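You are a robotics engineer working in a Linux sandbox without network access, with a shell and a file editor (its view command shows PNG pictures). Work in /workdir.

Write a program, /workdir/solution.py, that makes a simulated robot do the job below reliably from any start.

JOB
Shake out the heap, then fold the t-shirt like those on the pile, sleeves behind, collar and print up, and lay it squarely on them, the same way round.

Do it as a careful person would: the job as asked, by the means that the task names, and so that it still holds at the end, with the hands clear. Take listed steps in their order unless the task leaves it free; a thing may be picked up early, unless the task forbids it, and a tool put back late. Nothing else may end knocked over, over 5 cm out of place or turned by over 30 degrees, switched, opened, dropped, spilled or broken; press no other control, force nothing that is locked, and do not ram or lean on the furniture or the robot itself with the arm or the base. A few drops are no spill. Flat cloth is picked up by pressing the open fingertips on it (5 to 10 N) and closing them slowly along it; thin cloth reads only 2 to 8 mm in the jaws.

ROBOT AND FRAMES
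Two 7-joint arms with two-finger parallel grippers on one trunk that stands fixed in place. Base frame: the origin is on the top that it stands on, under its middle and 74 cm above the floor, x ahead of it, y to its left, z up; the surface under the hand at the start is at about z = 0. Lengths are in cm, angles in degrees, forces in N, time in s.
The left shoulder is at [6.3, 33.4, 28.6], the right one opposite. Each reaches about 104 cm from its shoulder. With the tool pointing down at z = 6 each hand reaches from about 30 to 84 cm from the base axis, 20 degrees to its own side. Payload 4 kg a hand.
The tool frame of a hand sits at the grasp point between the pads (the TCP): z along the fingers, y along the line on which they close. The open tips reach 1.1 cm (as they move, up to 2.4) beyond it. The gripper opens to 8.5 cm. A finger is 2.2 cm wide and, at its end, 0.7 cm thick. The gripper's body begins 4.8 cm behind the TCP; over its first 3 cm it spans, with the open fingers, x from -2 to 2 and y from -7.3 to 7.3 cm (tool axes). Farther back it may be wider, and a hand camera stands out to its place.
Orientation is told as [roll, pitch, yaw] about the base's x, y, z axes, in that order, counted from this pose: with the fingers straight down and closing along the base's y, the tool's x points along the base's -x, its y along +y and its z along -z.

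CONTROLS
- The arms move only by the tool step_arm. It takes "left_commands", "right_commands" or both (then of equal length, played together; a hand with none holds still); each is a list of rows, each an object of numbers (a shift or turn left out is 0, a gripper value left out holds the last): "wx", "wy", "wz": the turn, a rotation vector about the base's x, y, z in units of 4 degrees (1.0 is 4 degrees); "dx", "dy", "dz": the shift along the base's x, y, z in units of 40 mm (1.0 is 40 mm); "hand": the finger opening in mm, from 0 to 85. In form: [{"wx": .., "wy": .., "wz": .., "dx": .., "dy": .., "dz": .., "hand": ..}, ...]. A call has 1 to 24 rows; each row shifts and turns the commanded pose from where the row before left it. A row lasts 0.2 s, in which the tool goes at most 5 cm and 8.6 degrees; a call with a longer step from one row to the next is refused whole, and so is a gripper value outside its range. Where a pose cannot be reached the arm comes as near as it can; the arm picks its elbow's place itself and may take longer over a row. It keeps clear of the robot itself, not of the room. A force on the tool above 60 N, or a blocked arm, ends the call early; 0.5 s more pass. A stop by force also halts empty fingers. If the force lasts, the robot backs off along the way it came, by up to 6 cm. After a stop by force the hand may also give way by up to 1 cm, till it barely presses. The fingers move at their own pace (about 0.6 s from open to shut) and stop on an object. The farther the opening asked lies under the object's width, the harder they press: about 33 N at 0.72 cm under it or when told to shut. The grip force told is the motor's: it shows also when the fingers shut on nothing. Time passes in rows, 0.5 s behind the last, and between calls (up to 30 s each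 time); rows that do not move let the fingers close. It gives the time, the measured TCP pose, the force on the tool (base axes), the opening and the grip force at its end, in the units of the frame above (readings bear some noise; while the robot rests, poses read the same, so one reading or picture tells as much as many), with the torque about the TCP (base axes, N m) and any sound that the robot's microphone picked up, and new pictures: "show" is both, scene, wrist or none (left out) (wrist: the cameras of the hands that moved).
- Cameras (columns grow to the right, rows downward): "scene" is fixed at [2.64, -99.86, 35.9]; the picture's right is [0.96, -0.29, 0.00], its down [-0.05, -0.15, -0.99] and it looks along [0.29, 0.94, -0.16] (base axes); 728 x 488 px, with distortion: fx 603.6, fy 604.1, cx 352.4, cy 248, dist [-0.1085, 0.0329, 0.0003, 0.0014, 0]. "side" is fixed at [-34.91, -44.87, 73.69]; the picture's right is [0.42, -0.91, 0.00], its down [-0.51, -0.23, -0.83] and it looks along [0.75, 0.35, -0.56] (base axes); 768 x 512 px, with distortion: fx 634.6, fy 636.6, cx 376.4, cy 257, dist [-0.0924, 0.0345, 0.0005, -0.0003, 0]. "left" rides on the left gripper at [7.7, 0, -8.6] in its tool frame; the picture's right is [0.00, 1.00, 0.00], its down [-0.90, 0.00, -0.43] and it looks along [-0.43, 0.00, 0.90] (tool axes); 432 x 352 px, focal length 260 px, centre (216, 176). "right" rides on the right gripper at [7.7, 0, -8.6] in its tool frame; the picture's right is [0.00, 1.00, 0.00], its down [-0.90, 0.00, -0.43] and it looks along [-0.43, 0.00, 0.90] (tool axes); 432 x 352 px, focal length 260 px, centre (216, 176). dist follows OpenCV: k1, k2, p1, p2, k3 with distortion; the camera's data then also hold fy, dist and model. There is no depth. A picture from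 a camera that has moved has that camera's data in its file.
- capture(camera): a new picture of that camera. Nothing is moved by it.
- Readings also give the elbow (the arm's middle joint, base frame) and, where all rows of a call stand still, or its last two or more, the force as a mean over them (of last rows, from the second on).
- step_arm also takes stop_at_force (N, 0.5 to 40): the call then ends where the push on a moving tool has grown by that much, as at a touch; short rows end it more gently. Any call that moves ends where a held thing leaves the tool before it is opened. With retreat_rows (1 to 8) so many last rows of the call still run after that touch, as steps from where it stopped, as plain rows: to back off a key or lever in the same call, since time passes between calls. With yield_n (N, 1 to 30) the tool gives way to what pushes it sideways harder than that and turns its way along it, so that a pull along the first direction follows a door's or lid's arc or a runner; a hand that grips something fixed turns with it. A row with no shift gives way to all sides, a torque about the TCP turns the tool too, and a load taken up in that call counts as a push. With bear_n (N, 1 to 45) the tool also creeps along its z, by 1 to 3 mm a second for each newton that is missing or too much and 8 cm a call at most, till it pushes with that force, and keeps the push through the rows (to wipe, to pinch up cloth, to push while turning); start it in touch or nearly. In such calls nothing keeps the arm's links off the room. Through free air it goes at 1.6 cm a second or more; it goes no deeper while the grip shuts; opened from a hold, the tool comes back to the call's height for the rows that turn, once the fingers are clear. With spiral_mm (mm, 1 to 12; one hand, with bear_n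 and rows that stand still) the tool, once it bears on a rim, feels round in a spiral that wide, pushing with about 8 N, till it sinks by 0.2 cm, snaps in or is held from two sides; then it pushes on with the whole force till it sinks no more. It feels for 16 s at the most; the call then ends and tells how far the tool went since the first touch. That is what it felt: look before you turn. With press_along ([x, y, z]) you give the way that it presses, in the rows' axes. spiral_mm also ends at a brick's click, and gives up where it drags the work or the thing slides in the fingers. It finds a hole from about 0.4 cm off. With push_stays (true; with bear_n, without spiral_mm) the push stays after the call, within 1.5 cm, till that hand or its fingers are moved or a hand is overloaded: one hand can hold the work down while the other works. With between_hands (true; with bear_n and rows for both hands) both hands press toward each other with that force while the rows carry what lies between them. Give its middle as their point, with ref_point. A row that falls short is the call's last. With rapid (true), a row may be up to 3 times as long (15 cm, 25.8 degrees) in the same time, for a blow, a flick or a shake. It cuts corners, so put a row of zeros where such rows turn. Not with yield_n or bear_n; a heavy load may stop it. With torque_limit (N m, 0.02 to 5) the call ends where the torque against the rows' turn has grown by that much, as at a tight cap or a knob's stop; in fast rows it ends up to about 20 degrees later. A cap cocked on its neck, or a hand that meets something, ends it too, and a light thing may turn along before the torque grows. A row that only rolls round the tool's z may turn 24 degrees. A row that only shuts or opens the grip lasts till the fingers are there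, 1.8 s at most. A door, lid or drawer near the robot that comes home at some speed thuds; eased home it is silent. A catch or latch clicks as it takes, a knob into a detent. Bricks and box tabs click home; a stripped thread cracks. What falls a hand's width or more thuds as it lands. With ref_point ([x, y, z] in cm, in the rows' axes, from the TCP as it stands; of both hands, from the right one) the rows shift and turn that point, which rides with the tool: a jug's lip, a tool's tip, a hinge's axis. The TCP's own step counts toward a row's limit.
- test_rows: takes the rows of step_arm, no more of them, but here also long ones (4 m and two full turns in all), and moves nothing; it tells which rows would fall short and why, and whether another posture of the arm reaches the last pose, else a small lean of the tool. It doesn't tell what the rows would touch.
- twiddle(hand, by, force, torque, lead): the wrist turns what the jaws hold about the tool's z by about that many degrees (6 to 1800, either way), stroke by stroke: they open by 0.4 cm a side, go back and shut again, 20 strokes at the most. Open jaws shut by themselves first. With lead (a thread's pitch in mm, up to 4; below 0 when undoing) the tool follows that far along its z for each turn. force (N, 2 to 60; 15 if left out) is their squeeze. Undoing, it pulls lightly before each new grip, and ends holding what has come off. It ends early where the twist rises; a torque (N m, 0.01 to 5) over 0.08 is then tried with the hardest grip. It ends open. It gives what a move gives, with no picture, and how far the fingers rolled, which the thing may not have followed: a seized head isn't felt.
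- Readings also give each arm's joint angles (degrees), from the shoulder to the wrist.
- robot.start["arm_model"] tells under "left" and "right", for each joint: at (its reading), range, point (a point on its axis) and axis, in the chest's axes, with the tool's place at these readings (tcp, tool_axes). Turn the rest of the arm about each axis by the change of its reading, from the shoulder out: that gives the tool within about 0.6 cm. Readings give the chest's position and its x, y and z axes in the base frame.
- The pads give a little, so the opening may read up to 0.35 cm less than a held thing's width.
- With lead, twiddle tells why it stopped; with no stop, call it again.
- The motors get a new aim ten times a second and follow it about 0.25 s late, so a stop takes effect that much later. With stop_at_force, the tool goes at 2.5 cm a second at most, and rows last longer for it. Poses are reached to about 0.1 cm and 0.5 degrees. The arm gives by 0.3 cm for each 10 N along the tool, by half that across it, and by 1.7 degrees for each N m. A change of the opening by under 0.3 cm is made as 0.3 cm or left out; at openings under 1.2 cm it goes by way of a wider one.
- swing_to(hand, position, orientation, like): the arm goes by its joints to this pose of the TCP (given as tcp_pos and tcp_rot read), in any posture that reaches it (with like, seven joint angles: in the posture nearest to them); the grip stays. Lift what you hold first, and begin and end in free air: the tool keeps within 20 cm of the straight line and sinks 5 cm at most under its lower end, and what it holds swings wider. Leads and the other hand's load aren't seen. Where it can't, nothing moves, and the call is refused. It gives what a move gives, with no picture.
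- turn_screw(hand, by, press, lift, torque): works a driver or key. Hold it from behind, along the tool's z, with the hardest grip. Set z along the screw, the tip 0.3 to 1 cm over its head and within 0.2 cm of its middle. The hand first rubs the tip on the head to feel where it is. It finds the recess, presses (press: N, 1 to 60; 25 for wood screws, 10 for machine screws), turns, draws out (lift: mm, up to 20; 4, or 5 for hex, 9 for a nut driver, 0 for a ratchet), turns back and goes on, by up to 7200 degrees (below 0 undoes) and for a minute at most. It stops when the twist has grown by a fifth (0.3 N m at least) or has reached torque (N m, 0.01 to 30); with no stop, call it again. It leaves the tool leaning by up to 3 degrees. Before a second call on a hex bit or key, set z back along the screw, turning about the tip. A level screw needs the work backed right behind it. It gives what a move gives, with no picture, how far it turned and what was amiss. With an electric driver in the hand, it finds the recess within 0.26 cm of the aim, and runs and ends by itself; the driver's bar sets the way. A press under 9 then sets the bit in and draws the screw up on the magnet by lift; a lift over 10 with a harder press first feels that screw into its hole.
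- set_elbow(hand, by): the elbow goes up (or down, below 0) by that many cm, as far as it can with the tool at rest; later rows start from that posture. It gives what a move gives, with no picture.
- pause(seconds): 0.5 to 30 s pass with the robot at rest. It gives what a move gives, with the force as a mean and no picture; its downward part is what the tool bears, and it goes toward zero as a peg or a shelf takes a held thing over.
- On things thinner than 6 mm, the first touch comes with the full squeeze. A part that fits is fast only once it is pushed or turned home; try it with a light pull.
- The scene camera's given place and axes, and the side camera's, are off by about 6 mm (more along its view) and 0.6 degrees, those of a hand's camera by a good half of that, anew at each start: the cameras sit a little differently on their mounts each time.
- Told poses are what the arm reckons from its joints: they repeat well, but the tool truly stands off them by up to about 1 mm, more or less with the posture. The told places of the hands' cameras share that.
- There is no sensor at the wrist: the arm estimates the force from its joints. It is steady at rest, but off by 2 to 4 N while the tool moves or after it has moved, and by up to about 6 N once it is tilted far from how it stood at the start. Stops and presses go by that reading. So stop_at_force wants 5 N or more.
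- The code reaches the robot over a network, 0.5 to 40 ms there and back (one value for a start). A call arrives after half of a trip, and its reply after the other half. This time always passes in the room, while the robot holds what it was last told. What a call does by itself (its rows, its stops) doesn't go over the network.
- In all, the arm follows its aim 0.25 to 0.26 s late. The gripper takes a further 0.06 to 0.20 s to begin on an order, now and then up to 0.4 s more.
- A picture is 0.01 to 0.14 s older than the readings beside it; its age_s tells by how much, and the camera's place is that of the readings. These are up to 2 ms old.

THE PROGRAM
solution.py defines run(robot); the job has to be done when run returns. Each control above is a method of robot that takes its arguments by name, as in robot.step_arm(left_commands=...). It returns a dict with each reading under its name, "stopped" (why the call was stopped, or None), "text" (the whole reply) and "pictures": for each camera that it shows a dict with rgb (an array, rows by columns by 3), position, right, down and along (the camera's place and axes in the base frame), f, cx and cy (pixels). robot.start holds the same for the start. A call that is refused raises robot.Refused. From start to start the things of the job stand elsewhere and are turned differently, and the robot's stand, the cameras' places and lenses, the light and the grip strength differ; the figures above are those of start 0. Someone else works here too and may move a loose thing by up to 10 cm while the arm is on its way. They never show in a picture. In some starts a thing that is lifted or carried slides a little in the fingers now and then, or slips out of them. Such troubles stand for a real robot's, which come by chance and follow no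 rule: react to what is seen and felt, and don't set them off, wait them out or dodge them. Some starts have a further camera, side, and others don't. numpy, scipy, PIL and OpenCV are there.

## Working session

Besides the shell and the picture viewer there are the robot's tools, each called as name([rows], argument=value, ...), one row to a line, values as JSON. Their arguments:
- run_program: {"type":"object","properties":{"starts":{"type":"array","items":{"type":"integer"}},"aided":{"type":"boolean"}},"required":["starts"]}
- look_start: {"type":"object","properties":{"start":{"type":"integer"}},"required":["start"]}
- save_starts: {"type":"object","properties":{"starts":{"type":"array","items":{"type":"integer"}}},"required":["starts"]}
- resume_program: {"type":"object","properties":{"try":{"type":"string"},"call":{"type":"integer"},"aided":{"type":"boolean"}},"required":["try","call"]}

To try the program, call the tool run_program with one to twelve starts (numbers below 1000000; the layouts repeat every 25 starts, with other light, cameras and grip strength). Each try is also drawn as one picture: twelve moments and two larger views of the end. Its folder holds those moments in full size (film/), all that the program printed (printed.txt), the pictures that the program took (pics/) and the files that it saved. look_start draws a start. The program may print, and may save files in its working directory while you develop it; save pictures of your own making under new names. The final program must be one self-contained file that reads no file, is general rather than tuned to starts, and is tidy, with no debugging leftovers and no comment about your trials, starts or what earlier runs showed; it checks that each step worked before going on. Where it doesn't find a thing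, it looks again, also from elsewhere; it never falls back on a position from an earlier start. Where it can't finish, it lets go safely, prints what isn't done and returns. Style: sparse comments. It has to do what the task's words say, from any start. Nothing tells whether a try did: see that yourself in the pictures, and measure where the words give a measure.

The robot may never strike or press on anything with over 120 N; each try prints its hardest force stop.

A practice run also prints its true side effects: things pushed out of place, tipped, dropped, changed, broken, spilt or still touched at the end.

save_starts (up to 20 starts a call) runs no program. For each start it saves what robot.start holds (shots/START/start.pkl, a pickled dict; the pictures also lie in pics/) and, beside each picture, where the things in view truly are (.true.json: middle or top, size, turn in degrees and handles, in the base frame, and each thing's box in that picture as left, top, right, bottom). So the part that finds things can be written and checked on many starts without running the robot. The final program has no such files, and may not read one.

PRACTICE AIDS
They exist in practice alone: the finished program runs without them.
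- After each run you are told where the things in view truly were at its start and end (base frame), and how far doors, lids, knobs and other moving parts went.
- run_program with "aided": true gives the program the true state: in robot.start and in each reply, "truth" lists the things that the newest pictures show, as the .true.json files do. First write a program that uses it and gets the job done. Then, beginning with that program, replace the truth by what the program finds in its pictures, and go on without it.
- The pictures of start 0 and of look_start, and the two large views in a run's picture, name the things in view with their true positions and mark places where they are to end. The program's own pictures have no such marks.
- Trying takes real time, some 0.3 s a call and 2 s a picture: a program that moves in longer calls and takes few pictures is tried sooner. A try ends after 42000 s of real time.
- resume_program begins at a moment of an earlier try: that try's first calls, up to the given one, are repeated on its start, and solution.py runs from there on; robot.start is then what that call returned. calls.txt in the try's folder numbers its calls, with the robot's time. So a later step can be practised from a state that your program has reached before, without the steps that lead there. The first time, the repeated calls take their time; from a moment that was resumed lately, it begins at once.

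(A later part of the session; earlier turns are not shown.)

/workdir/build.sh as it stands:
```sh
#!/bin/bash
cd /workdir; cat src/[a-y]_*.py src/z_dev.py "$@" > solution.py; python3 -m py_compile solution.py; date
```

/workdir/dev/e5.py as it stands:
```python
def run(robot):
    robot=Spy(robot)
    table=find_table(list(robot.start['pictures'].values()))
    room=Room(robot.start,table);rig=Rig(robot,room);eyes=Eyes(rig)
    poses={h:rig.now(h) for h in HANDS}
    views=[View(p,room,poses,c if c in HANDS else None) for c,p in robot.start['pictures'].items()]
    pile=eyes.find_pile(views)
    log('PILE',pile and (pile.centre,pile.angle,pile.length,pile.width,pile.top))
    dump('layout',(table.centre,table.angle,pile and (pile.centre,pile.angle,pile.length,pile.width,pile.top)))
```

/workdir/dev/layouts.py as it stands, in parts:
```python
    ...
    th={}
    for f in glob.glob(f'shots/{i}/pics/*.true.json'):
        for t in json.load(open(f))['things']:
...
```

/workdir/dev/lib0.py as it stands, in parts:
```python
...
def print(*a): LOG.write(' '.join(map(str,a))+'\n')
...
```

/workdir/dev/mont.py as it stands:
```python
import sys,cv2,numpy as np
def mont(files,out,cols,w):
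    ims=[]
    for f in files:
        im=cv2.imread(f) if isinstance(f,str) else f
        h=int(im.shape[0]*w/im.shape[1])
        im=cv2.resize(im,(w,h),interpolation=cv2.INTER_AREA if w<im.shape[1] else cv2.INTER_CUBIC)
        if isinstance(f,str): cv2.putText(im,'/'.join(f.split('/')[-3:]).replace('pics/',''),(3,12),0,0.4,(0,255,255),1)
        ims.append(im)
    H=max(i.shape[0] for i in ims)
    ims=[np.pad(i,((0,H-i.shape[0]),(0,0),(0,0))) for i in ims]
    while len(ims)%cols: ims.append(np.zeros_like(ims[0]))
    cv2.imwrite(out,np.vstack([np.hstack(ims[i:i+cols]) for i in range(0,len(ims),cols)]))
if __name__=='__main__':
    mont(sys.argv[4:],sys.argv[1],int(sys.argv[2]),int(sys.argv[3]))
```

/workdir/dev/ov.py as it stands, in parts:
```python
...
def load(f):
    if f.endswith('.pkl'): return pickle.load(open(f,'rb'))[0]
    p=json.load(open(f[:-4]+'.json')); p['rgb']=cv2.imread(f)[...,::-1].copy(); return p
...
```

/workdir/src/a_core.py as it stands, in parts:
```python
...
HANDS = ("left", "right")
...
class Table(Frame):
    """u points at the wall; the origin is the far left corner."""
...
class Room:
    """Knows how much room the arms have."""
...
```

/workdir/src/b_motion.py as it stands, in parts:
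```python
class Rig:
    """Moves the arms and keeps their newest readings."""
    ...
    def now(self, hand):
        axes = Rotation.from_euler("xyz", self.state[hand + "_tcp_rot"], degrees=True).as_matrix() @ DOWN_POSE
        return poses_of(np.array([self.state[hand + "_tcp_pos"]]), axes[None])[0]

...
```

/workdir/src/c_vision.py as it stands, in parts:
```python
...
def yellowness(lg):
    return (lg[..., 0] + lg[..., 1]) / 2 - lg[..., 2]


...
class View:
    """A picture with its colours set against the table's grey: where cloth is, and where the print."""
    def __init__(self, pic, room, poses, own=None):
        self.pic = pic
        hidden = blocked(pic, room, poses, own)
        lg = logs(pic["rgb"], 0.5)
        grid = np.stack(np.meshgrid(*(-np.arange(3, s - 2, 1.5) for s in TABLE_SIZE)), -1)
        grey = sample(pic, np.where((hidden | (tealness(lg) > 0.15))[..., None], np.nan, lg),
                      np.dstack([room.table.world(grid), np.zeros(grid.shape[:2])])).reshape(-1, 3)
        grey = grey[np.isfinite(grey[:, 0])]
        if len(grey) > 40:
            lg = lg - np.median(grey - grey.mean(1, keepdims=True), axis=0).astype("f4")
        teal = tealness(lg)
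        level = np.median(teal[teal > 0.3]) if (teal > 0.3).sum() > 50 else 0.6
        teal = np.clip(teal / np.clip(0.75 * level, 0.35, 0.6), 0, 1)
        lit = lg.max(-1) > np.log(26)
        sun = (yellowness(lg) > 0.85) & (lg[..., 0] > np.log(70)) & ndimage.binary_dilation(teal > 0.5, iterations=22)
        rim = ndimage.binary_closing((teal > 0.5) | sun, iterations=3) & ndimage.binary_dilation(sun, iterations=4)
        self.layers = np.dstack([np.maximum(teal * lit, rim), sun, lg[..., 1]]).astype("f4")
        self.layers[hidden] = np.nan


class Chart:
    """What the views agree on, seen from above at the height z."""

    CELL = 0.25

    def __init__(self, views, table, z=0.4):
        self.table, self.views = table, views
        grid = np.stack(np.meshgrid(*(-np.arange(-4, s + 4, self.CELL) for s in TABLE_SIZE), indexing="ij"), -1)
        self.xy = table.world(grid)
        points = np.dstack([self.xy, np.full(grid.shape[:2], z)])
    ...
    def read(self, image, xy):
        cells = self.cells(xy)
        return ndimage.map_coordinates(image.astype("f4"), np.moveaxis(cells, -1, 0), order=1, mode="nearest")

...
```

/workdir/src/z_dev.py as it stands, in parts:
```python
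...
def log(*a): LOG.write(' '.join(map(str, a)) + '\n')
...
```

```bash
cd /workdir && cat dev/t.py && cat dev/e3.py dev/lib0.py && python3 dev/mont.py dev/a.png 2 700 shots/0/pics/*side.png shots/0/pics/*scene.png shots/0/pics/*left.png shots/0/pics/*right.png; ls shots/0/pics
```

```text
import pickle,time,sys
for f in ('a_core','b_motion','c_vision'): exec(open(f'src/{f}.py').read())
sys.path.insert(0,'dev');from mont import mont
TB=pickle.load(open('dev/tables.pkl','rb'));ims=[]
for i in range(25):
    s=pickle.load(open(f'shots/{i}/start.pkl','rb'));T=Table(*TB[i]);room=Room(s,T)
    class R: start=s
    rig=Rig(R,room);poses={h:rig.now(h) for h in HANDS}
    V=[View(p,room,poses,c if c in HANDS else None) for c,p in s['pictures'].items()]
    c=Chart(V,T,3.)
    im=np.dstack([c.cloth*255,(c.count>0)*90+c.cloth*100,c.sun*255]).astype('u1');cv2.putText(im,str(i),(5,30),0,1,(255,255,255),2);ims.append(im)
    print(i,[round(room.spare({h:poses[h]},False),1) for h in HANDS],[np.round(rig.rest(h)[:4]).tolist() for h in HANDS])
mont(ims,'dev/a.png',7,260)
def both(b,steps,tag='',**kw):
    r=[dict(dx=x/4,dy=y/4,dz=z/4) for x,y,z in steps]
    b.play({'left':r,'right':r},tag,**kw)
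def run(robot):
    b=Bot(robot)
    V={41.61:0,39.49:1,39.85:2}.get(robot.start['right_tcp_pos'][0],3)
    print('variant',V)
    A=[30.3,-19.8];B=[18,-3.2]
    b.swing('right',A+[18],rpy(0,0,140))
    b.swing('left',B+[18],rpy(0,0,180))
    b.move(left=(B+[2.7],None),right=(A+[2.7],None),speed=4,grip={'left':35,'right':40})
    r=[{}]*2+[{'hand':0}]
    if V==1: r=[{}]*2+[{'hand':w} for w in (28,20,12,6,0)]+[{}]
    if V==2: r=[{}]*2+[{'hand':w,'dx':0.002} for w in (28,20,12,6,0,0,0)]
    if V==3: r=[{'dz':-0.05}]+[{'hand':w,'dz':0.01} for w in (28,20,12,6,0,0,0)]
    b.play({'left':r,'right':r},'close',**({'bear_n':7} if V<3 else {}))
    b.move(left=([28,5,25],rpy(0,0,180)),right=([34,-20,25],rpy(0,0,180)),speed=4.9)
    b.move(left=([45,15,45],None),right=([45,-25,45],None),speed=4.9)
    if V==1: both(b,[(0,0,-12),(0,0,0),(0,0,12),(0,0,0)]*2,'shake',rapid=True)
    if V>=2: both(b,[(-12,0,0),(0,0,0),(12,0,0),(0,0,0)]*2,'shake',rapid=True)
    b.snap('scene','side')
    if V==2:
        b.move(left=([25,15,32],None),right=([25,-25,32],None),speed=4.9)
        b.move(left=([56,15,4],None),right=([56,-25,4],None),speed=4.9)
    elif V==3:
        both(b,[(14,0,0),(0,0,-12),(-8,0,-12),(-10,0,-10),(-10,0,-7)],'fling',rapid=True)
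    else:
        b.move(left=([58,15,30],None),right=([58,-25,30],None),speed=4.9)
        b.move(left=([28,15,4],None),right=([28,-25,4],None),speed=4.9)
    b.play({'left':[{'hand':40,'dz':.01}]*3+[{'dz':1}]*4,'right':[{'hand':40,'dz':.01}]*3+[{'dz':1}]*4},'open')
    b.move(left=([40,-5,48],rpy(0,-20,180)),right=([40,-50,40],None),grip={'left':85})
    b.snap('left','side')
import time, pickle, os, sys
import numpy as np, cv2
from scipy.spatial.transform import Rotation as Rot
LOG=open('log.txt','w',buffering=1) if 'runs' in os.getcwd() else sys.stdout
def print(*a): LOG.write(' '.join(map(str,a))+'\n')
R0=np.diag([-1.,1,-1])
def rpy(r=0,p=0,y=0): return Rot.from_euler('xyz',[r,p,y],degrees=True).as_matrix()@R0
class Bot:
    def __init__(s,robot):
        s.r=robot; s.st=robot.start; s.n=0; s.t0=time.time()
    def pos(s,h): return np.array(s.st[h+'_tcp_pos'],float)
    def rot(s,h): return rpy(*s.st[h+'_tcp_rot'])
    def log(s,tag=''):
        st=s.st
        print(f"[{time.time()-s.t0:.0f}s t={st['t']:.1f}] {tag} stop={st['stopped']}")
        for h in ('left','right'):
            print('    ',h,st[h+'_tcp_pos'],st[h+'_tcp_rot'],'F',st[h+'_force'],'w',st[h+'_width'],st[h+'_finger_force'],'q',st[h+'_joint angles'])
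        for t in st.get('truth') or []:
            if 'own_corners' in t: print('     T',t['own_corners'],t['neck'],t['lies_open'],t['top_z'])
    def move(s,left=None,right=None,speed=4.5,turn=8,grip={},hold=0,tag='',**kw):
        goals={h:g for h,g in (('left',left),('right',right)) if g is not None}
        n=1;D={}
        for h,(p,R) in goals.items():
            d=np.zeros(3) if p is None else np.array(p,float)-s.pos(h)
            w=np.zeros(3) if R is None else Rot.from_matrix(R@s.rot(h).T).as_rotvec(degrees=True)
            D[h]=d,w
            n=max(n,int(np.ceil(np.linalg.norm(d)/speed)),int(np.ceil(np.linalg.norm(w)/turn)))
        rows={}
        for h,(d,w) in D.items():
            r=dict(zip(('dx','dy','dz','wx','wy','wz'),map(float,np.r_[d,w]/n/4)))
            if h in grip: r['hand']=grip[h]
            rows[h]=[r]*n+[{}]*hold
        s.play(rows,tag,**kw)
    def play(s,rows,tag='',**kw):
        n=len(next(iter(rows.values())))
        for i in range(0,n,24):
            s.st=s.r.step_arm(**{h+'_commands':r[i:i+24] for h,r in rows.items()},**kw)
            s.log(tag)
            if s.st['stopped']: break
    def snap(s,*cams):
        out=[]
        for c in cams:
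            t=time.time();r=s.r.capture(camera=c)
            p=r['pictures'][c]; s.n+=1
            print('snap',s.n,c)
            out.append(p)
        return out
    def swing(s,h,p,R,q=None):
        a=Arm(s.r.start if 'arm_model' in s.r.start else START,h)
        if q is None: q=a.up(p,R)
        e=Rot.from_matrix(R@R0).as_euler('xyz',degrees=True)
        s.st=s.r.swing_to(hand=h,position=[float(x) for x in p],orientation=[float(x) for x in e],like=[float(x) for x in q])
        s.log(f'swing {h} {np.round(q)}')
START=pickle.load(open('/workdir/shots/0/start.pkl','rb'))
000_left.json
000_left.png
000_left.true.json
000_right.json
000_right.png
000_right.true.json
000_scene.json
000_scene.png
000_scene.true.json
000_side.json
000_side.png
000_side.true.json
```

View /workdir/dev/a.png

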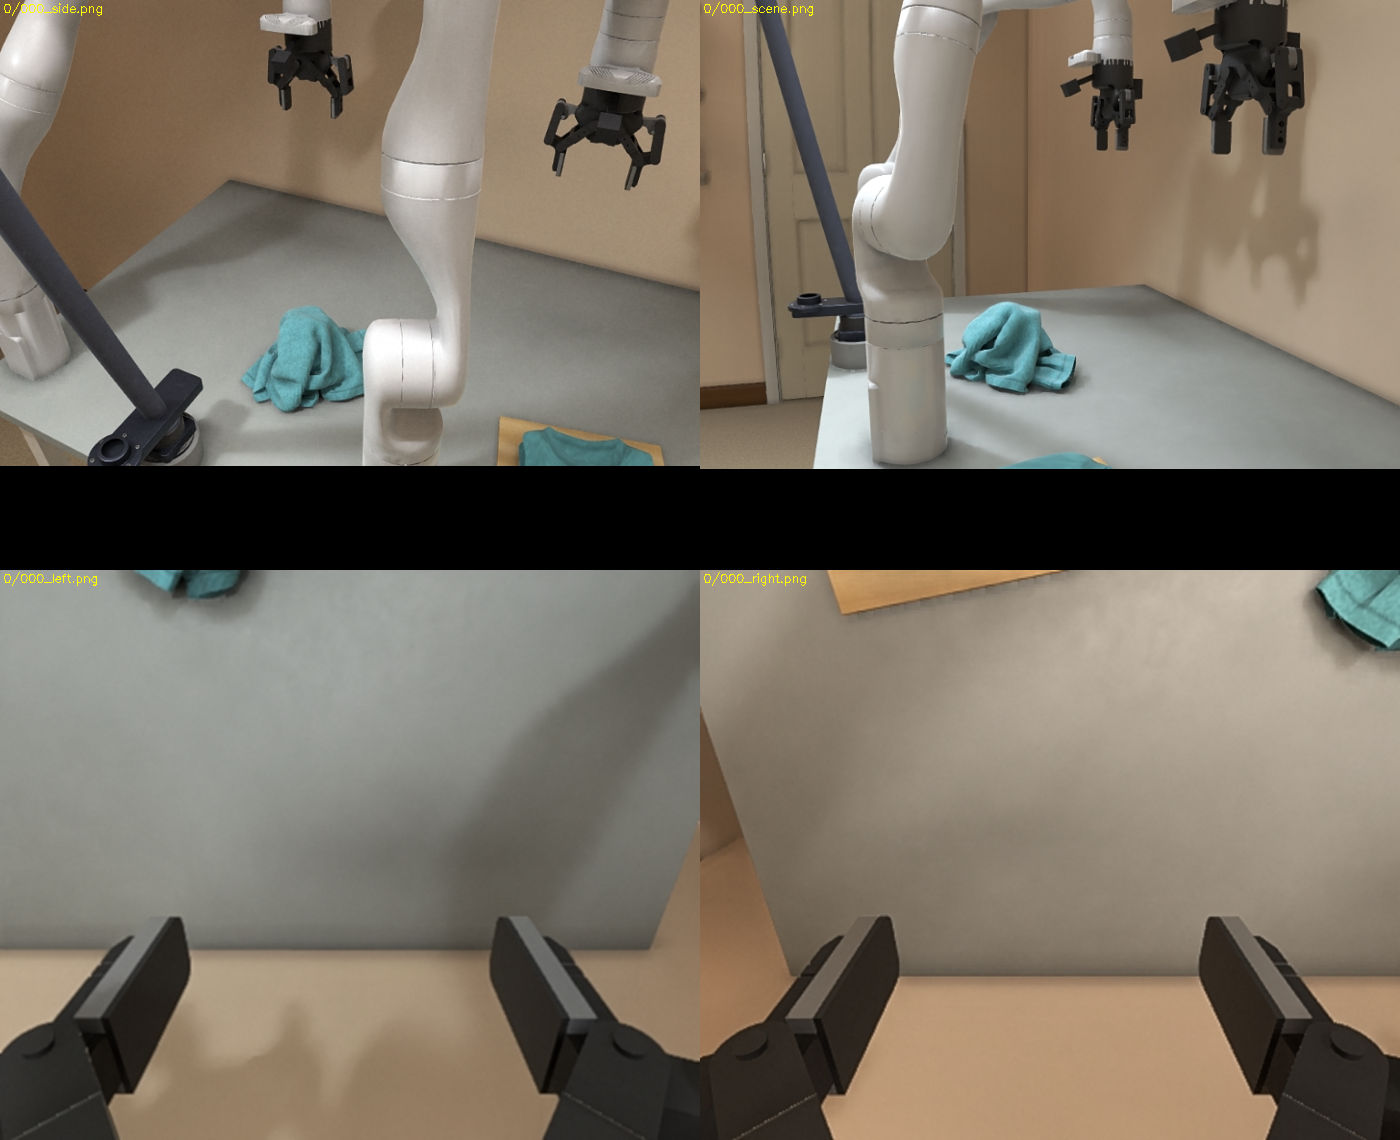

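```bash
cd /workdir && cat > dev/t.py <<'EOF'
import pickle,time,sys,json,glob
for f in ('a_core','b_motion','c_vision'): exec(open(f'src/{f}.py').read())
sys.path.insert(0,'dev');from mont import mont
ims=[]
for i in range(27):
    for f in glob.glob(f'shots/{i}/pics/*.true.json'):
        for t in json.load(open(f))['things']:
            if 'rump' not in t['name'] and t['centre'][2]>2.5:
                b=[v for k,v in t.items() if 'box' in k][0]
                im=cv2.imread(f.replace('.true.json','.png'))
                l,tp,r,bt=[int(x) for x in b]
                if (r-l)*(bt-tp)>7000 and len(ims)<24:
                    c=im[max(tp,0):bt,max(l,0):r]; c=cv2.resize(c,(200,140)); ims.append(c)
mont(ims,'dev/a.png',6,200)
EOF
python3 dev/t.py
```

```text
Traceback (most recent call last):
  File "/workdir/dev/t.py", line 9, in <module>
    b=[v for k,v in t.items() if 'box' in k][0]
      ~~~~~~~~~~~~~~~~~~~~~~~~~~~~~~~~~~~~~~^^^
IndexError: list index out of range
```

View /workdir/dev/a.png

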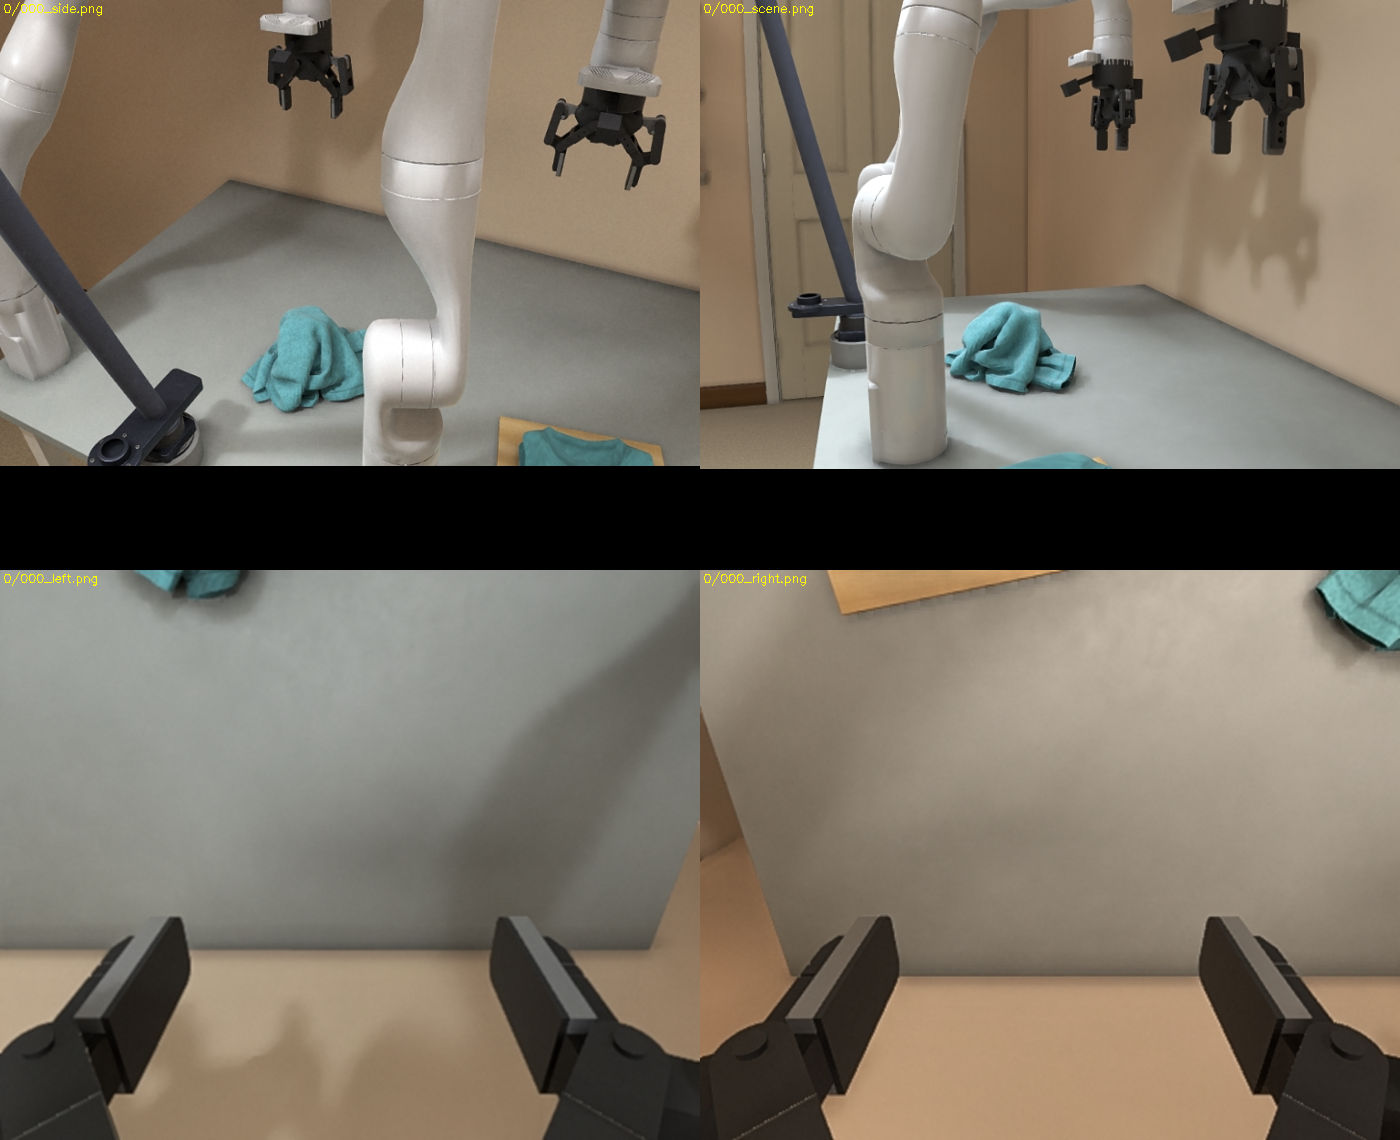

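```bash
cd /workdir && cat shots/1/pics/000_right.true.json | head -c 1500
```

```text
{"time_s": 0.0, "things": [{"name": "rumpled teal t-shirt", "centre": [1.0, -16.6, 3.2], "corners": [[13.3, -19.6, 0.8], [10.4, -11.1, 0.2], [-11.2, -16.5, 0.3], [-9.0, -21.8, 0.4]], "top_z": 11.1, "own_corners": [[-3.3, -23.3, 0.1], [0.3, -17.0, 0.1], [11.9, -18.4, 0.1], [-8.5, -16.5, 0.1]], "lies_open": 0.2, "neck": [7.8, -11.1, 0.5]}, {"name": "folded teal t-shirt", "centre": [28.1, -40.4, 3.6], "size": [18.9, 22.9, 2.1], "yaw": -51.0, "tilt": 0, "foot_top_z": [2.6, 4.7], "box": [195, 0, 391, 137]}, {"name": "folded teal t-shirt", "centre": [28.1, -40.7, 1.5], "size": [18.9, 22.9, 2.1], "yaw": -53.0, "tilt": 0, "foot_top_z": [0.3, 2.7], "box": [197, 0, 204, 9]}, {"name": "shirt board", "centre": [27.7, -40.3, 0.3], "size": [24.0, 28.0, 0.5], "yaw": -52.0, "tilt": 0, "foot_top_z": [0.0, 0.5], "box": [159, 0, 411, 162]}]}
```

```bash
cd /workdir && sed -i "s/if 'rump' not in t\['name'\] and/if 'box' in t and 'rump' not in t['name'] and/" dev/t.py && python3 dev/t.py && echo ok
```

```text
ok
```

View /workdir/dev/a.png

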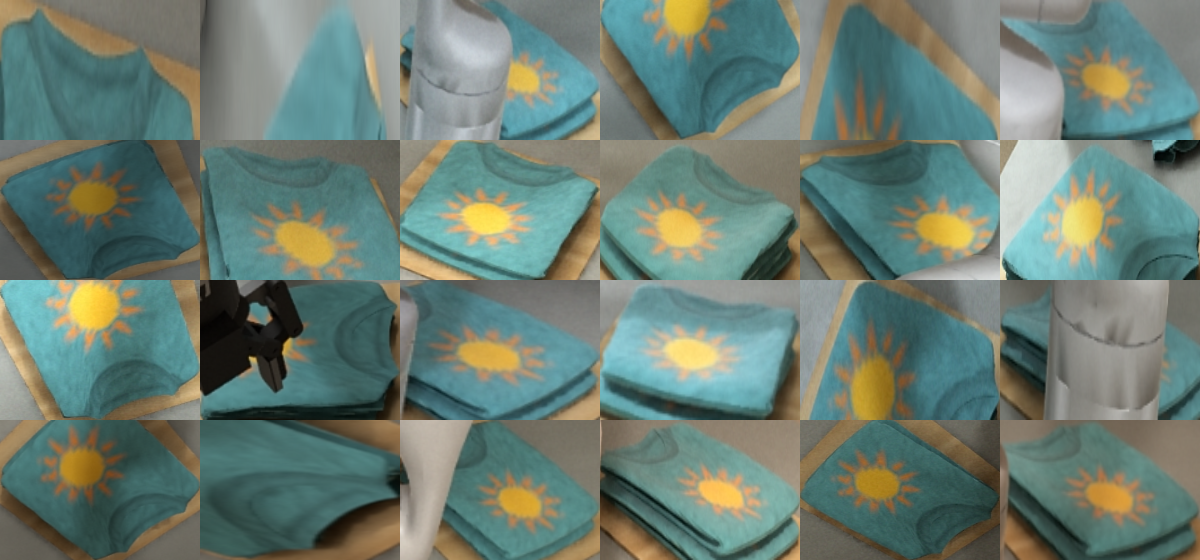

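```bash
cd /workdir && python3 - <<'EOF'
s=open('src/c_vision.py').read()
old=s[s.index("        sun = (yellowness(lg) > 0.85)"):s.index("        self.layers = np.dstack([np.maximum")]
new='''        sun = self.print_in(lg, teal > 0.5)
        rim = ndimage.binary_closing((teal > 0.5) | sun, iterations=5) & ndimage.binary_dilation(sun, iterations=7)
'''
s=s.replace(old,new)
s=s.replace('''        self.layers[hidden] = np.nan
''','''        self.layers[hidden] = np.nan

    @staticmethod
    def print_in(lg, teal):
        """The warm patches that lie in teal; strong yellow may also lie at its edge."""
        labels, count = ndimage.label((lg[..., 0] - lg[..., 2] > 0.35) & (lg[..., 0] > np.log(45)))
        index = np.arange(count + 1)
        ring = np.where(ndimage.maximum_filter(labels, 7) > 0, 0, ndimage.maximum_filter(labels, 11))
        share = np.bincount(ring.ravel(), teal.ravel(), count + 1) / (np.bincount(ring.ravel(), None, count + 1) + 1)
        yellow = ndimage.mean((yellowness(lg) > 0.9) & (lg[..., 0] - lg[..., 1] < 0.35), labels, index)
        return ((index > 0) & ((share > 0.62) | ((share > 0.2) & (yellow > 0.25))))[labels]
''')
open('src/c_vision.py','w').write(s)
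EOF
cat > dev/t.py <<'EOF'
import pickle,time,sys,json,glob
for f in ('a_core','b_motion','c_vision'): exec(open(f'src/{f}.py').read())
sys.path.insert(0,'dev');from mont import mont
TB=pickle.load(open('dev/tables.pkl','rb'));ims=[]
for i in range(25):
    s=pickle.load(open(f'shots/{i}/start.pkl','rb'));T=Table(*TB[i]);room=Room(s,T)
    class R: start=s
    rig=Rig(R,room);poses={h:rig.now(h) for h in HANDS}
    for c,p in s['pictures'].items():
        for t in json.load(open(f'shots/{i}/pics/000_{c}.true.json'))['things']:
            if 'box' in t and 'board' in t['name']:
                l,tp,r,bt=[int(x) for x in t['box']]
                if (r-l)*(bt-tp)>9000 and len(ims)<32:
                    V=View(p,room,poses,c if c in HANDS else None);L=np.nan_to_num(V.layers)
                    im=np.dstack([L[...,0]*200,L[...,0]*150,L[...,1]*255]).astype('u1')//2+p['rgb'][...,::-1]//2
                    ims.append(cv2.resize(im[max(tp,0):bt,max(l,0):r],(150,110)))
mont(ims,'dev/a.png',8,150)
EOF
python3 dev/t.py && echo ok
```

```text
ok
```

View /workdir/dev/a.png

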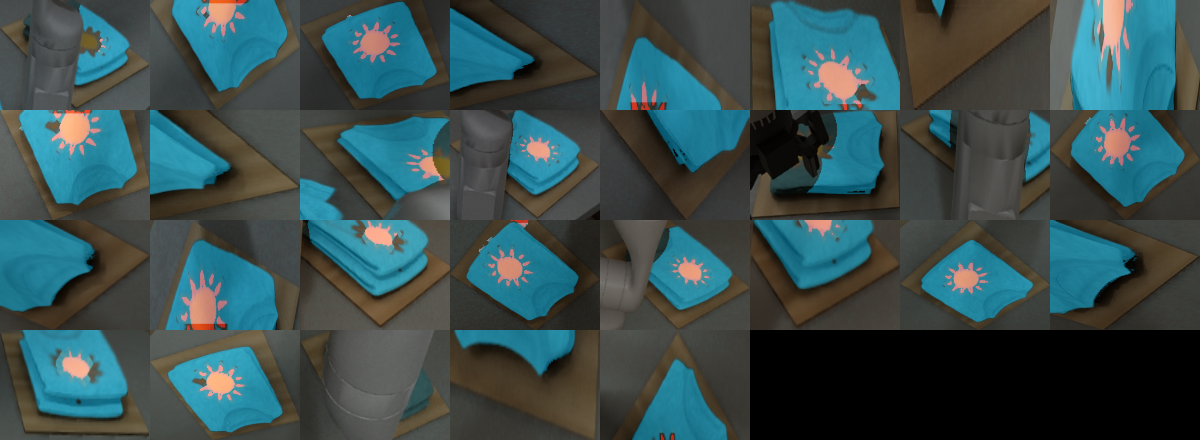

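```bash
cd /workdir && sed -i 's/rim = ndimage.binary_closing((teal > 0.5) | sun, iterations=5) \& ndimage.binary_dilation(sun, iterations=7)/rim = ndimage.binary_fill_holes(ndimage.binary_closing((teal > 0.5) | sun, iterations=4))\n        rim \&= ndimage.binary_dilation(sun, iterations=18) \& ~ndimage.binary_dilation(teal > 0.5) | ndimage.binary_dilation(sun, iterations=5) \& rim/' src/c_vision.py && python3 - <<'EOF'
s=open('/workdir/src/c_vision.py').read()
i=s.index("        rim = ndimage.binary_fill_holes");j=s.index("        self.layers = np.dstack([np.maximum")
s=s[:i]+'''        whole = ndimage.binary_closing((teal > 0.5) | sun, iterations=4)
        holes = ndimage.binary_fill_holes(whole) & ~whole & ndimage.binary_dilation(sun, iterations=25)
        rim = (whole | holes) & ndimage.binary_dilation(sun | holes, iterations=7)
'''+s[j:]
open('/workdir/src/c_vision.py','w').write(s)
EOF
./build.sh dev/e5.py
```

```text
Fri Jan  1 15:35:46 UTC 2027
```

run_program(starts=[0,1,2,3,4,5,6,7,8,9,10,11], aided=true)

```text
start 0: the program ran to its end; ended at 31 s after 19 calls; force stops 0; side effects: none; picture: runs/010_start0/film.png
truly, at the start (base frame, cm): rumpled teal t-shirt middle [24.1, -11.3, 3.2], its own corners (two of the hem, then the upper outer ends) [[16.2, -11.8, 0.1], [23.4, -10.9, 0.1], [29.1, -21.1, 0.1], [18.5, -3.6, 0.1]], the middle of its top edge [32.5, -13.5, 0.5], 21% lying open; folded teal t-shirt middle [15.7, -56.9, 3.6], turned -79.0 degrees
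truly, at the end (base frame, cm): rumpled teal t-shirt middle [24.1, -11.3, 3.2], its own corners (two of the hem, then the upper outer ends) [[16.2, -11.8, 0.1], [23.4, -10.9, 0.1], [29.1, -21.1, 0.1], [18.5, -3.6, 0.1]], the middle of its top edge [32.5, -13.5, 0.5], 21% lying open; folded teal t-shirt middle [15.7, -56.9, 3.6], turned -79.0 degrees; folded teal t-shirt middle [15.7, -56.0, 1.5], turned -82.0 degrees; shirt board middle [15.4, -56.6, 0.3], turned -80.0 degrees

start 1: the program ran to its end; ended at 17 s after 11 calls; force stops 0; side effects: none; picture: runs/010_start1/film.png
truly, at the start (base frame, cm): rumpled teal t-shirt middle [1.0, -16.6, 3.2], its own corners (two of the hem, then the upper outer ends) [[-3.3, -23.3, 0.1], [0.3, -17.0, 0.1], [11.9, -18.4, 0.1], [-8.5, -16.5, 0.1]], the middle of its top edge [7.8, -11.1, 0.5], 20% lying open; folded teal t-shirt middle [28.1, -40.4, 3.6], turned -51.0 degrees; folded teal t-shirt middle [28.1, -40.7, 1.5], turned -53.0 degrees; shirt board middle [27.7, -40.3, 0.3], turned -52.0 degrees
truly, at the end (base frame, cm): rumpled teal t-shirt middle [1.0, -16.6, 3.2], its own corners (two of the hem, then the upper outer ends) [[-3.3, -23.3, 0.1], [0.3, -17.0, 0.1], [11.9, -18.4, 0.1], [-8.5, -16.5, 0.1]], the middle of its top edge [7.8, -11.1, 0.5], 20% lying open; folded teal t-shirt middle [28.1, -40.4, 3.6], turned -51.0 degrees; folded teal t-shirt middle [28.1, -40.7, 1.5], turned -53.0 degrees; shirt board middle [27.7, -40.3, 0.3], turned -52.0 degrees

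start 2: the program ran to its end; ended at 22 s after 12 calls; force stops 0; side effects: none; picture: runs/010_start2/film.png
truly, at the start (base frame, cm): rumpled teal t-shirt middle [13.8, 12.1, 3.2], its own corners (two of the hem, then the upper outer ends) [[9.0, 18.5, 0.1], [13.7, 12.9, 0.1], [8.3, 2.6, 0.1], [17.2, 21.0, 0.1]], the middle of its top edge [16.6, 3.9, 0.5], 21% lying open
truly, at the end (base frame, cm): rumpled teal t-shirt middle [13.8, 12.1, 3.2], its own corners (two of the hem, then the upper outer ends) [[9.0, 18.5, 0.1], [13.7, 12.9, 0.1], [8.3, 2.6, 0.1], [17.2, 21.0, 0.1]], the middle of its top edge [16.6, 3.9, 0.5], 21% lying open; folded teal t-shirt middle [-23.2, -12.2, 3.6], turned -111.0 degrees; folded teal t-shirt middle [-23.4, -11.9, 1.5], turned -113.0 degrees; shirt board middle [-23.4, -11.8, 0.3], turned -112.0 degrees

start 3: the program ran to its end; ended at 23 s after 12 calls; force stops 0; side effects: none; picture: runs/010_start3/film.png
truly, at the start (base frame, cm): rumpled teal t-shirt middle [16.1, 8.4, 3.2], its own corners (two of the hem, then the upper outer ends) [[10.7, 14.2, 0.1], [16.0, 9.1, 0.1], [11.6, -1.7, 0.1], [18.6, 17.5, 0.1]], the middle of its top edge [19.7, 0.4, 0.5], 20% lying open
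truly, at the end (base frame, cm): rumpled teal t-shirt middle [16.1, 8.4, 3.2], its own corners (two of the hem, then the upper outer ends) [[10.7, 14.2, 0.1], [16.0, 9.1, 0.1], [11.6, -1.7, 0.1], [18.6, 17.5, 0.1]], the middle of its top edge [19.7, 0.4, 0.5], 20% lying open; folded teal t-shirt middle [-22.0, -16.6, 3.6], turned -158.0 degrees; folded teal t-shirt middle [-21.5, -15.8, 1.5], turned -161.0 degrees; shirt board middle [-21.9, -16.2, 0.3], turned -160.0 degrees

start 4: the program ran to its end; ended at 16 s after 11 calls; force stops 0; side effects: none; picture: runs/010_start4/film.png
truly, at the start (base frame, cm): rumpled teal t-shirt middle [12.9, -11.1, 3.2], its own corners (two of the hem, then the upper outer ends) [[9.7, -18.3, 0.1], [12.3, -11.5, 0.1], [23.9, -11.0, 0.1], [3.5, -12.5, 0.1]], the middle of its top edge [18.7, -4.6, 0.5], 20% lying open; folded teal t-shirt middle [39.0, -41.7, 3.6], turned -63.0 degrees; folded teal t-shirt middle [38.5, -41.5, 1.5], turned -66.0 degrees; shirt board middle [38.6, -41.6, 0.3], turned -64.0 degrees
truly, at the end (base frame, cm): rumpled teal t-shirt middle [12.9, -11.1, 3.2], its own corners (two of the hem, then the upper outer ends) [[9.7, -18.3, 0.1], [12.3, -11.5, 0.1], [23.9, -11.0, 0.1], [3.5, -12.5, 0.1]], the middle of its top edge [18.7, -4.6, 0.5], 20% lying open; folded teal t-shirt middle [39.0, -41.7, 3.6], turned -63.0 degrees; folded teal t-shirt middle [38.5, -41.5, 1.5], turned -66.0 degrees; shirt board middle [38.6, -41.6, 0.3], turned -64.0 degrees

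start 5: the program ran to its end; ended at 21 s after 13 calls; force stops 0; side effects: none; picture: runs/010_start5/film.png
truly, at the start (base frame, cm): rumpled teal t-shirt middle [16.9, -5.3, 3.2], its own corners (two of the hem, then the upper outer ends) [[9.1, -6.8, 0.1], [16.2, -5.1, 0.1], [23.0, -14.6, 0.1], [10.5, 1.6, 0.1]], the middle of its top edge [25.5, -6.6, 0.5], 21% lying open; folded teal t-shirt middle [17.4, -57.1, 3.6], turned -77.0 degrees; folded teal t-shirt middle [17.3, -56.1, 1.5], turned -80.0 degrees; shirt board middle [17.0, -56.8, 0.3], turned -79.0 degrees
truly, at the end (base frame, cm): rumpled teal t-shirt middle [16.9, -5.3, 3.2], its own corners (two of the hem, then the upper outer ends) [[9.1, -6.8, 0.1], [16.2, -5.1, 0.1], [23.0, -14.6, 0.1], [10.5, 1.6, 0.1]], the middle of its top edge [25.5, -6.6, 0.5], 21% lying open; folded teal t-shirt middle [17.4, -57.1, 3.6], turned -77.0 degrees; folded teal t-shirt middle [17.3, -56.1, 1.5], turned -80.0 degrees; shirt board middle [17.0, -56.8, 0.3], turned -79.0 degrees

start 6: the program ran to its end; ended at 19 s after 13 calls; force stops 0; side effects: none; picture: runs/010_start6/film.png
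truly, at the start (base frame, cm): rumpled teal t-shirt middle [17.0, -13.3, 3.2], its own corners (two of the hem, then the upper outer ends) [[9.1, -13.4, 0.1], [16.4, -12.9, 0.1], [21.6, -23.3, 0.1], [11.8, -5.4, 0.1]], the middle of its top edge [25.3, -15.9, 0.5], 21% lying open; folded teal t-shirt middle [16.1, -56.3, 3.6], turned -103.0 degrees; folded teal t-shirt middle [15.9, -56.2, 1.5], turned -106.0 degrees
truly, at the end (base frame, cm): rumpled teal t-shirt middle [17.0, -13.3, 3.2], its own corners (two of the hem, then the upper outer ends) [[9.1, -13.4, 0.1], [16.4, -12.9, 0.1], [21.6, -23.3, 0.1], [11.8, -5.4, 0.1]], the middle of its top edge [25.3, -15.9, 0.5], 21% lying open; folded teal t-shirt middle [16.1, -56.3, 3.6], turned -103.0 degrees; folded teal t-shirt middle [15.9, -56.2, 1.5], turned -106.0 degrees; shirt board middle [15.8, -56.0, 0.3], turned -105.0 degrees

start 7: the program ran to its end; ended at 19 s after 13 calls; force stops 0; side effects: none; picture: runs/010_start7/film.png
truly, at the start (base frame, cm): rumpled teal t-shirt middle [17.3, -19.1, 3.2], its own corners (two of the hem, then the upper outer ends) [[10.1, -22.4, 0.1], [16.6, -19.0, 0.1], [25.5, -26.6, 0.1], [9.4, -13.9, 0.1]], the middle of its top edge [26.0, -18.2, 0.5], 21% lying open; folded teal t-shirt middle [36.2, -40.8, 3.6], turned -67.0 degrees; folded teal t-shirt middle [35.6, -40.4, 1.5], turned -69.0 degrees; shirt board middle [35.9, -40.7, 0.3], turned -68.0 degrees
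truly, at the end (base frame, cm): rumpled teal t-shirt middle [17.3, -19.1, 3.2], its own corners (two of the hem, then the upper outer ends) [[10.1, -22.4, 0.1], [16.6, -19.0, 0.1], [25.5, -26.6, 0.1], [9.4, -13.9, 0.1]], the middle of its top edge [26.0, -18.2, 0.5], 21% lying open; folded teal t-shirt middle [36.2, -40.8, 3.6], turned -67.0 degrees; folded teal t-shirt middle [35.6, -40.4, 1.5], turned -69.0 degrees; shirt board middle [35.9, -40.7, 0.3], turned -68.0 degrees

start 8: the program ran to its end; ended at 34 s after 18 calls; force stops 0; side effects: none; picture: runs/010_start8/film.png
truly, at the start (base frame, cm): rumpled teal t-shirt middle [17.0, 12.9, 3.2], its own corners (two of the hem, then the upper outer ends) [[11.0, 18.1, 0.1], [16.7, 13.6, 0.1], [13.7, 2.4, 0.1], [18.4, 22.3, 0.1]], the middle of its top edge [21.4, 5.4, 0.5], 20% lying open
truly, at the end (base frame, cm): rumpled teal t-shirt middle [17.0, 12.9, 3.2], its own corners (two of the hem, then the upper outer ends) [[11.0, 18.1, 0.1], [16.7, 13.6, 0.1], [13.7, 2.4, 0.1], [18.4, 22.3, 0.1]], the middle of its top edge [21.4, 5.4, 0.5], 20% lying open; folded teal t-shirt middle [-22.1, -17.4, 3.6], turned -153.0 degrees; folded teal t-shirt middle [-21.9, -16.9, 1.5], turned -156.0 degrees; shirt board middle [-22.0, -17.0, 0.3], turned -155.0 degrees

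start 9: the program ran to its end; ended at 39 s after 21 calls; force stops 0; side effects: none; picture: runs/010_start9/film.png
truly, at the start (base frame, cm): rumpled teal t-shirt middle [17.0, 12.8, 3.2], its own corners (two of the hem, then the upper outer ends) [[10.4, 17.2, 0.1], [16.7, 13.5, 0.1], [15.0, 1.9, 0.1], [17.2, 22.3, 0.1]], the middle of its top edge [22.3, 5.9, 0.5], 21% lying open
truly, at the end (base frame, cm): rumpled teal t-shirt middle [17.0, 12.8, 3.2], its own corners (two of the hem, then the upper outer ends) [[10.4, 17.2, 0.1], [16.7, 13.5, 0.1], [15.0, 1.9, 0.1], [17.2, 22.3, 0.1]], the middle of its top edge [22.3, 5.9, 0.5], 21% lying open; folded teal t-shirt middle [-19.4, -10.9, 3.6], turned -135.0 degrees; folded teal t-shirt middle [-19.3, -10.6, 1.5], turned -137.0 degrees; shirt board middle [-19.4, -10.5, 0.3], turned -136.0 degrees

start 10: the program ran to its end; ended at 14 s after 10 calls; force stops 0; side effects: none; picture: runs/010_start10/film.png
truly, at the start (base frame, cm): rumpled teal t-shirt middle [2.1, -14.9, 3.2], its own corners (two of the hem, then the upper outer ends) [[-4.2, -19.7, 0.1], [1.4, -15.0, 0.1], [11.8, -20.3, 0.1], [-6.7, -11.6, 0.1]], the middle of its top edge [10.4, -12.1, 0.5], 21% lying open; folded teal t-shirt middle [26.5, -41.4, 3.6], turned -37.0 degrees; folded teal t-shirt middle [26.0, -40.9, 1.5], turned -40.0 degrees; shirt board middle [26.1, -41.5, 0.3], turned -39.0 degrees
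truly, at the end (base frame, cm): rumpled teal t-shirt middle [2.1, -14.9, 3.2], its own corners (two of the hem, then the upper outer ends) [[-4.2, -19.7, 0.1], [1.4, -15.0, 0.1], [11.8, -20.3, 0.1], [-6.7, -11.6, 0.1]], the middle of its top edge [10.4, -12.1, 0.5], 21% lying open; folded teal t-shirt middle [26.5, -41.4, 3.6], turned -37.0 degrees; folded teal t-shirt middle [26.0, -40.9, 1.5], turned -40.0 degrees; shirt board middle [26.1, -41.5, 0.3], turned -39.0 degrees

start 11: the program ran to its end; ended at 20 s after 12 calls; force stops 0; side effects: none; picture: runs/010_start11/film.png
truly, at the start (base frame, cm): rumpled teal t-shirt middle [26.0, -4.4, 3.2], its own corners (two of the hem, then the upper outer ends) [[18.2, -2.8, 0.1], [25.5, -3.9, 0.1], [28.3, -15.2, 0.1], [22.6, 4.5, 0.1]], the middle of its top edge [33.6, -8.7, 0.5], 21% lying open; folded teal t-shirt middle [14.3, -54.8, 3.6], turned -73.0 degrees
truly, at the end (base frame, cm): rumpled teal t-shirt middle [26.0, -4.4, 3.2], its own corners (two of the hem, then the upper outer ends) [[18.2, -2.8, 0.1], [25.5, -3.9, 0.1], [28.3, -15.2, 0.1], [22.6, 4.5, 0.1]], the middle of its top edge [33.6, -8.7, 0.5], 21% lying open; folded teal t-shirt middle [14.3, -54.8, 3.6], turned -73.0 degrees; folded teal t-shirt middle [14.1, -54.1, 1.5], turned -76.0 degrees; shirt board middle [13.9, -54.6, 0.3], turned -74.0 degrees
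```

```bash
cd /workdir && for i in 0 1 2 3 4 5 6 7 8 9 10 11; do echo -n "$i "; grep -E "^#" runs/010_start$i/log.txt | grep -o "\[[0-9]*s" | tail -1 | tr '\n' ' '; grep PILE runs/010_start$i/log.txt | sed 's/np.float64//g' | python3 -c "import sys,re;print(re.sub(r'(\d+\.\d)\d+',r'\1',sys.stdin.read().strip()))"; done; cat runs/010_start9/log.txt | cut -c1-220
```

```text
0 [30s PILE (array([ 15. , -57.4]), 11.6, (21.0), (17.5), (4.1))
1 [18s PILE (array([ 27.8, -41. ]), 38.7, (20.8), (17.6), (3.6))
2 [23s PILE (array([-23.7, -11.9]), -19.7, (21.3), (18.0), (2.9))
3 [22s PILE (array([-22.2, -16.2]), -68.9, (21.2), (17.6), (3.1))
4 [19s PILE (array([ 38.5, -41.5]), 26.1, (20.8), (17.6), (4.1))
5 [19s PILE (array([ 16.9, -57.2]), 12.9, (21.0), (17.5), (3.5))
6 [17s PILE (array([ 15.4, -56. ]), -14.1, (20.7), (17.4), (4.2))
7 [21s PILE (array([ 35.8, -40.7]), 23.8, (20.9), (17.5), (4.2))
8 [29s PILE (array([-22.3, -17.1]), -63.7, (20.9), (17.4), (3.6))
9 [33s PILE (array([-19.8, -10.6]), -46.1, (21.7), (18.2), (2.4))
10 [15s PILE (array([ 26.4, -41.8]), 52.9, (21.0), (17.7), (3.7))
11 [17s PILE (array([ 13. , -54.8]), 17.3, (20.9), (17.5), (4.2))
#1 [9s t=6.5] step_arm/20 pile_at>look_at>travel  r [34.1, -22.8, 30.0] F[0.2, 2.8, 1.2] w8.51/0.1 q[43, -1, 23, 109, 0, 72, 0]
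#2 [13s t=11.6] step_arm/23 pile_at>look_at>travel  l [11.3, 13.4, 38.0] F[-0.9, -1.6, 0.0] w8.51/0.1 q[65, -17, -18, 107, 7, 88, -82]
#3 [13s t=12.3] set_elbow/0 look_at>travel>raise_elbow  l [11.3, 13.4, 38.0] F[-1.0, -1.1, 0.1] w8.51/0.1 q[65, -17, -18, 107, 7, 88, -82]
#4 [14s t=13.3] pause/0 pile_at>look_at>settle  
#5 capture left look_at>view>picture
#6 capture left find_pile>view>picture
#7 capture right find_pile>view>picture
#8 [19s t=18.6] step_arm/12 pile_at>look_at>travel  l [27.2, 54.1, 30.0] F[0.2, -0.7, -0.1] w8.51/0.0 q[18, -3, 62, 109, 3, 72, -2]
#9 [20s t=19.3] step_arm/1 pile_at>look_at>travel  r [34.2, -22.7, 30.0] F[0.1, 2.7, 1.0] w8.51/0.1 q[43, -1, 23, 109, 0, 72, 0]
#10 [21s t=20.7] step_arm/1 pile_at>look_at>travel  l [27.2, 54.3, 30.0] F[0.2, -1.3, 0.2] w8.51/0.1 q[18, -3, 62, 109, 2, 72, -2]
#11 [23s t=24.8] step_arm/18 pile_at>look_at>travel  r [1.3, -12.2, 25.4] F[0.4, 0.4, 2.0] w8.51/0.1 q[92, -14, -9, 129, -2, 59, 67]
#12 [26s t=28.7] step_arm/17 pile_at>look_at>travel  r [-23.8, -9.2, 38.4] F[0.6, 1.3, 1.2] w8.51/0.1 q[104, 6, -42, 88, 6, 79, -6]
#13 [26s t=29.7] pause/0 pile_at>look_at>settle  
#14 capture right look_at>view>picture
#15 [28s t=32.3] step_arm/10 pile_at>look_at>travel  r [-21.1, -14.0, 34.0] F[-0.5, 1.5, 1.4] w8.51/0.0 q[100, 3, -51, 99, 8, 76, 67]
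#16 [29s t=33.3] pause/0 pile_at>look_at>settle  
#17 capture right look_at>view>picture
#18 [32s t=37.5] step_arm/18 pile_at>look_at>travel  r [-17.4, -12.8, 32.9] F[-3.1, 1.2, 1.9] w8.51/0.1 q[91, -7, -42, 108, -5, 69, -52]
#19 [32s t=38.3] set_elbow/0 look_at>travel>raise_elbow  r [-17.4, -12.8, 32.9] F[-3.2, 1.6, 1.8] w8.51/0.0 q[91, -7, -42, 108, -5, 69, -52]
#20 [33s t=39.3] pause/0 pile_at>look_at>settle  
#21 capture right look_at>view>picture
PILE (array([-19.8, -10.6]), -46.10931935912972, np.float64(21.758367931581645), np.float64(18.279362099825363), np.float64(2.4811833532157803))
```

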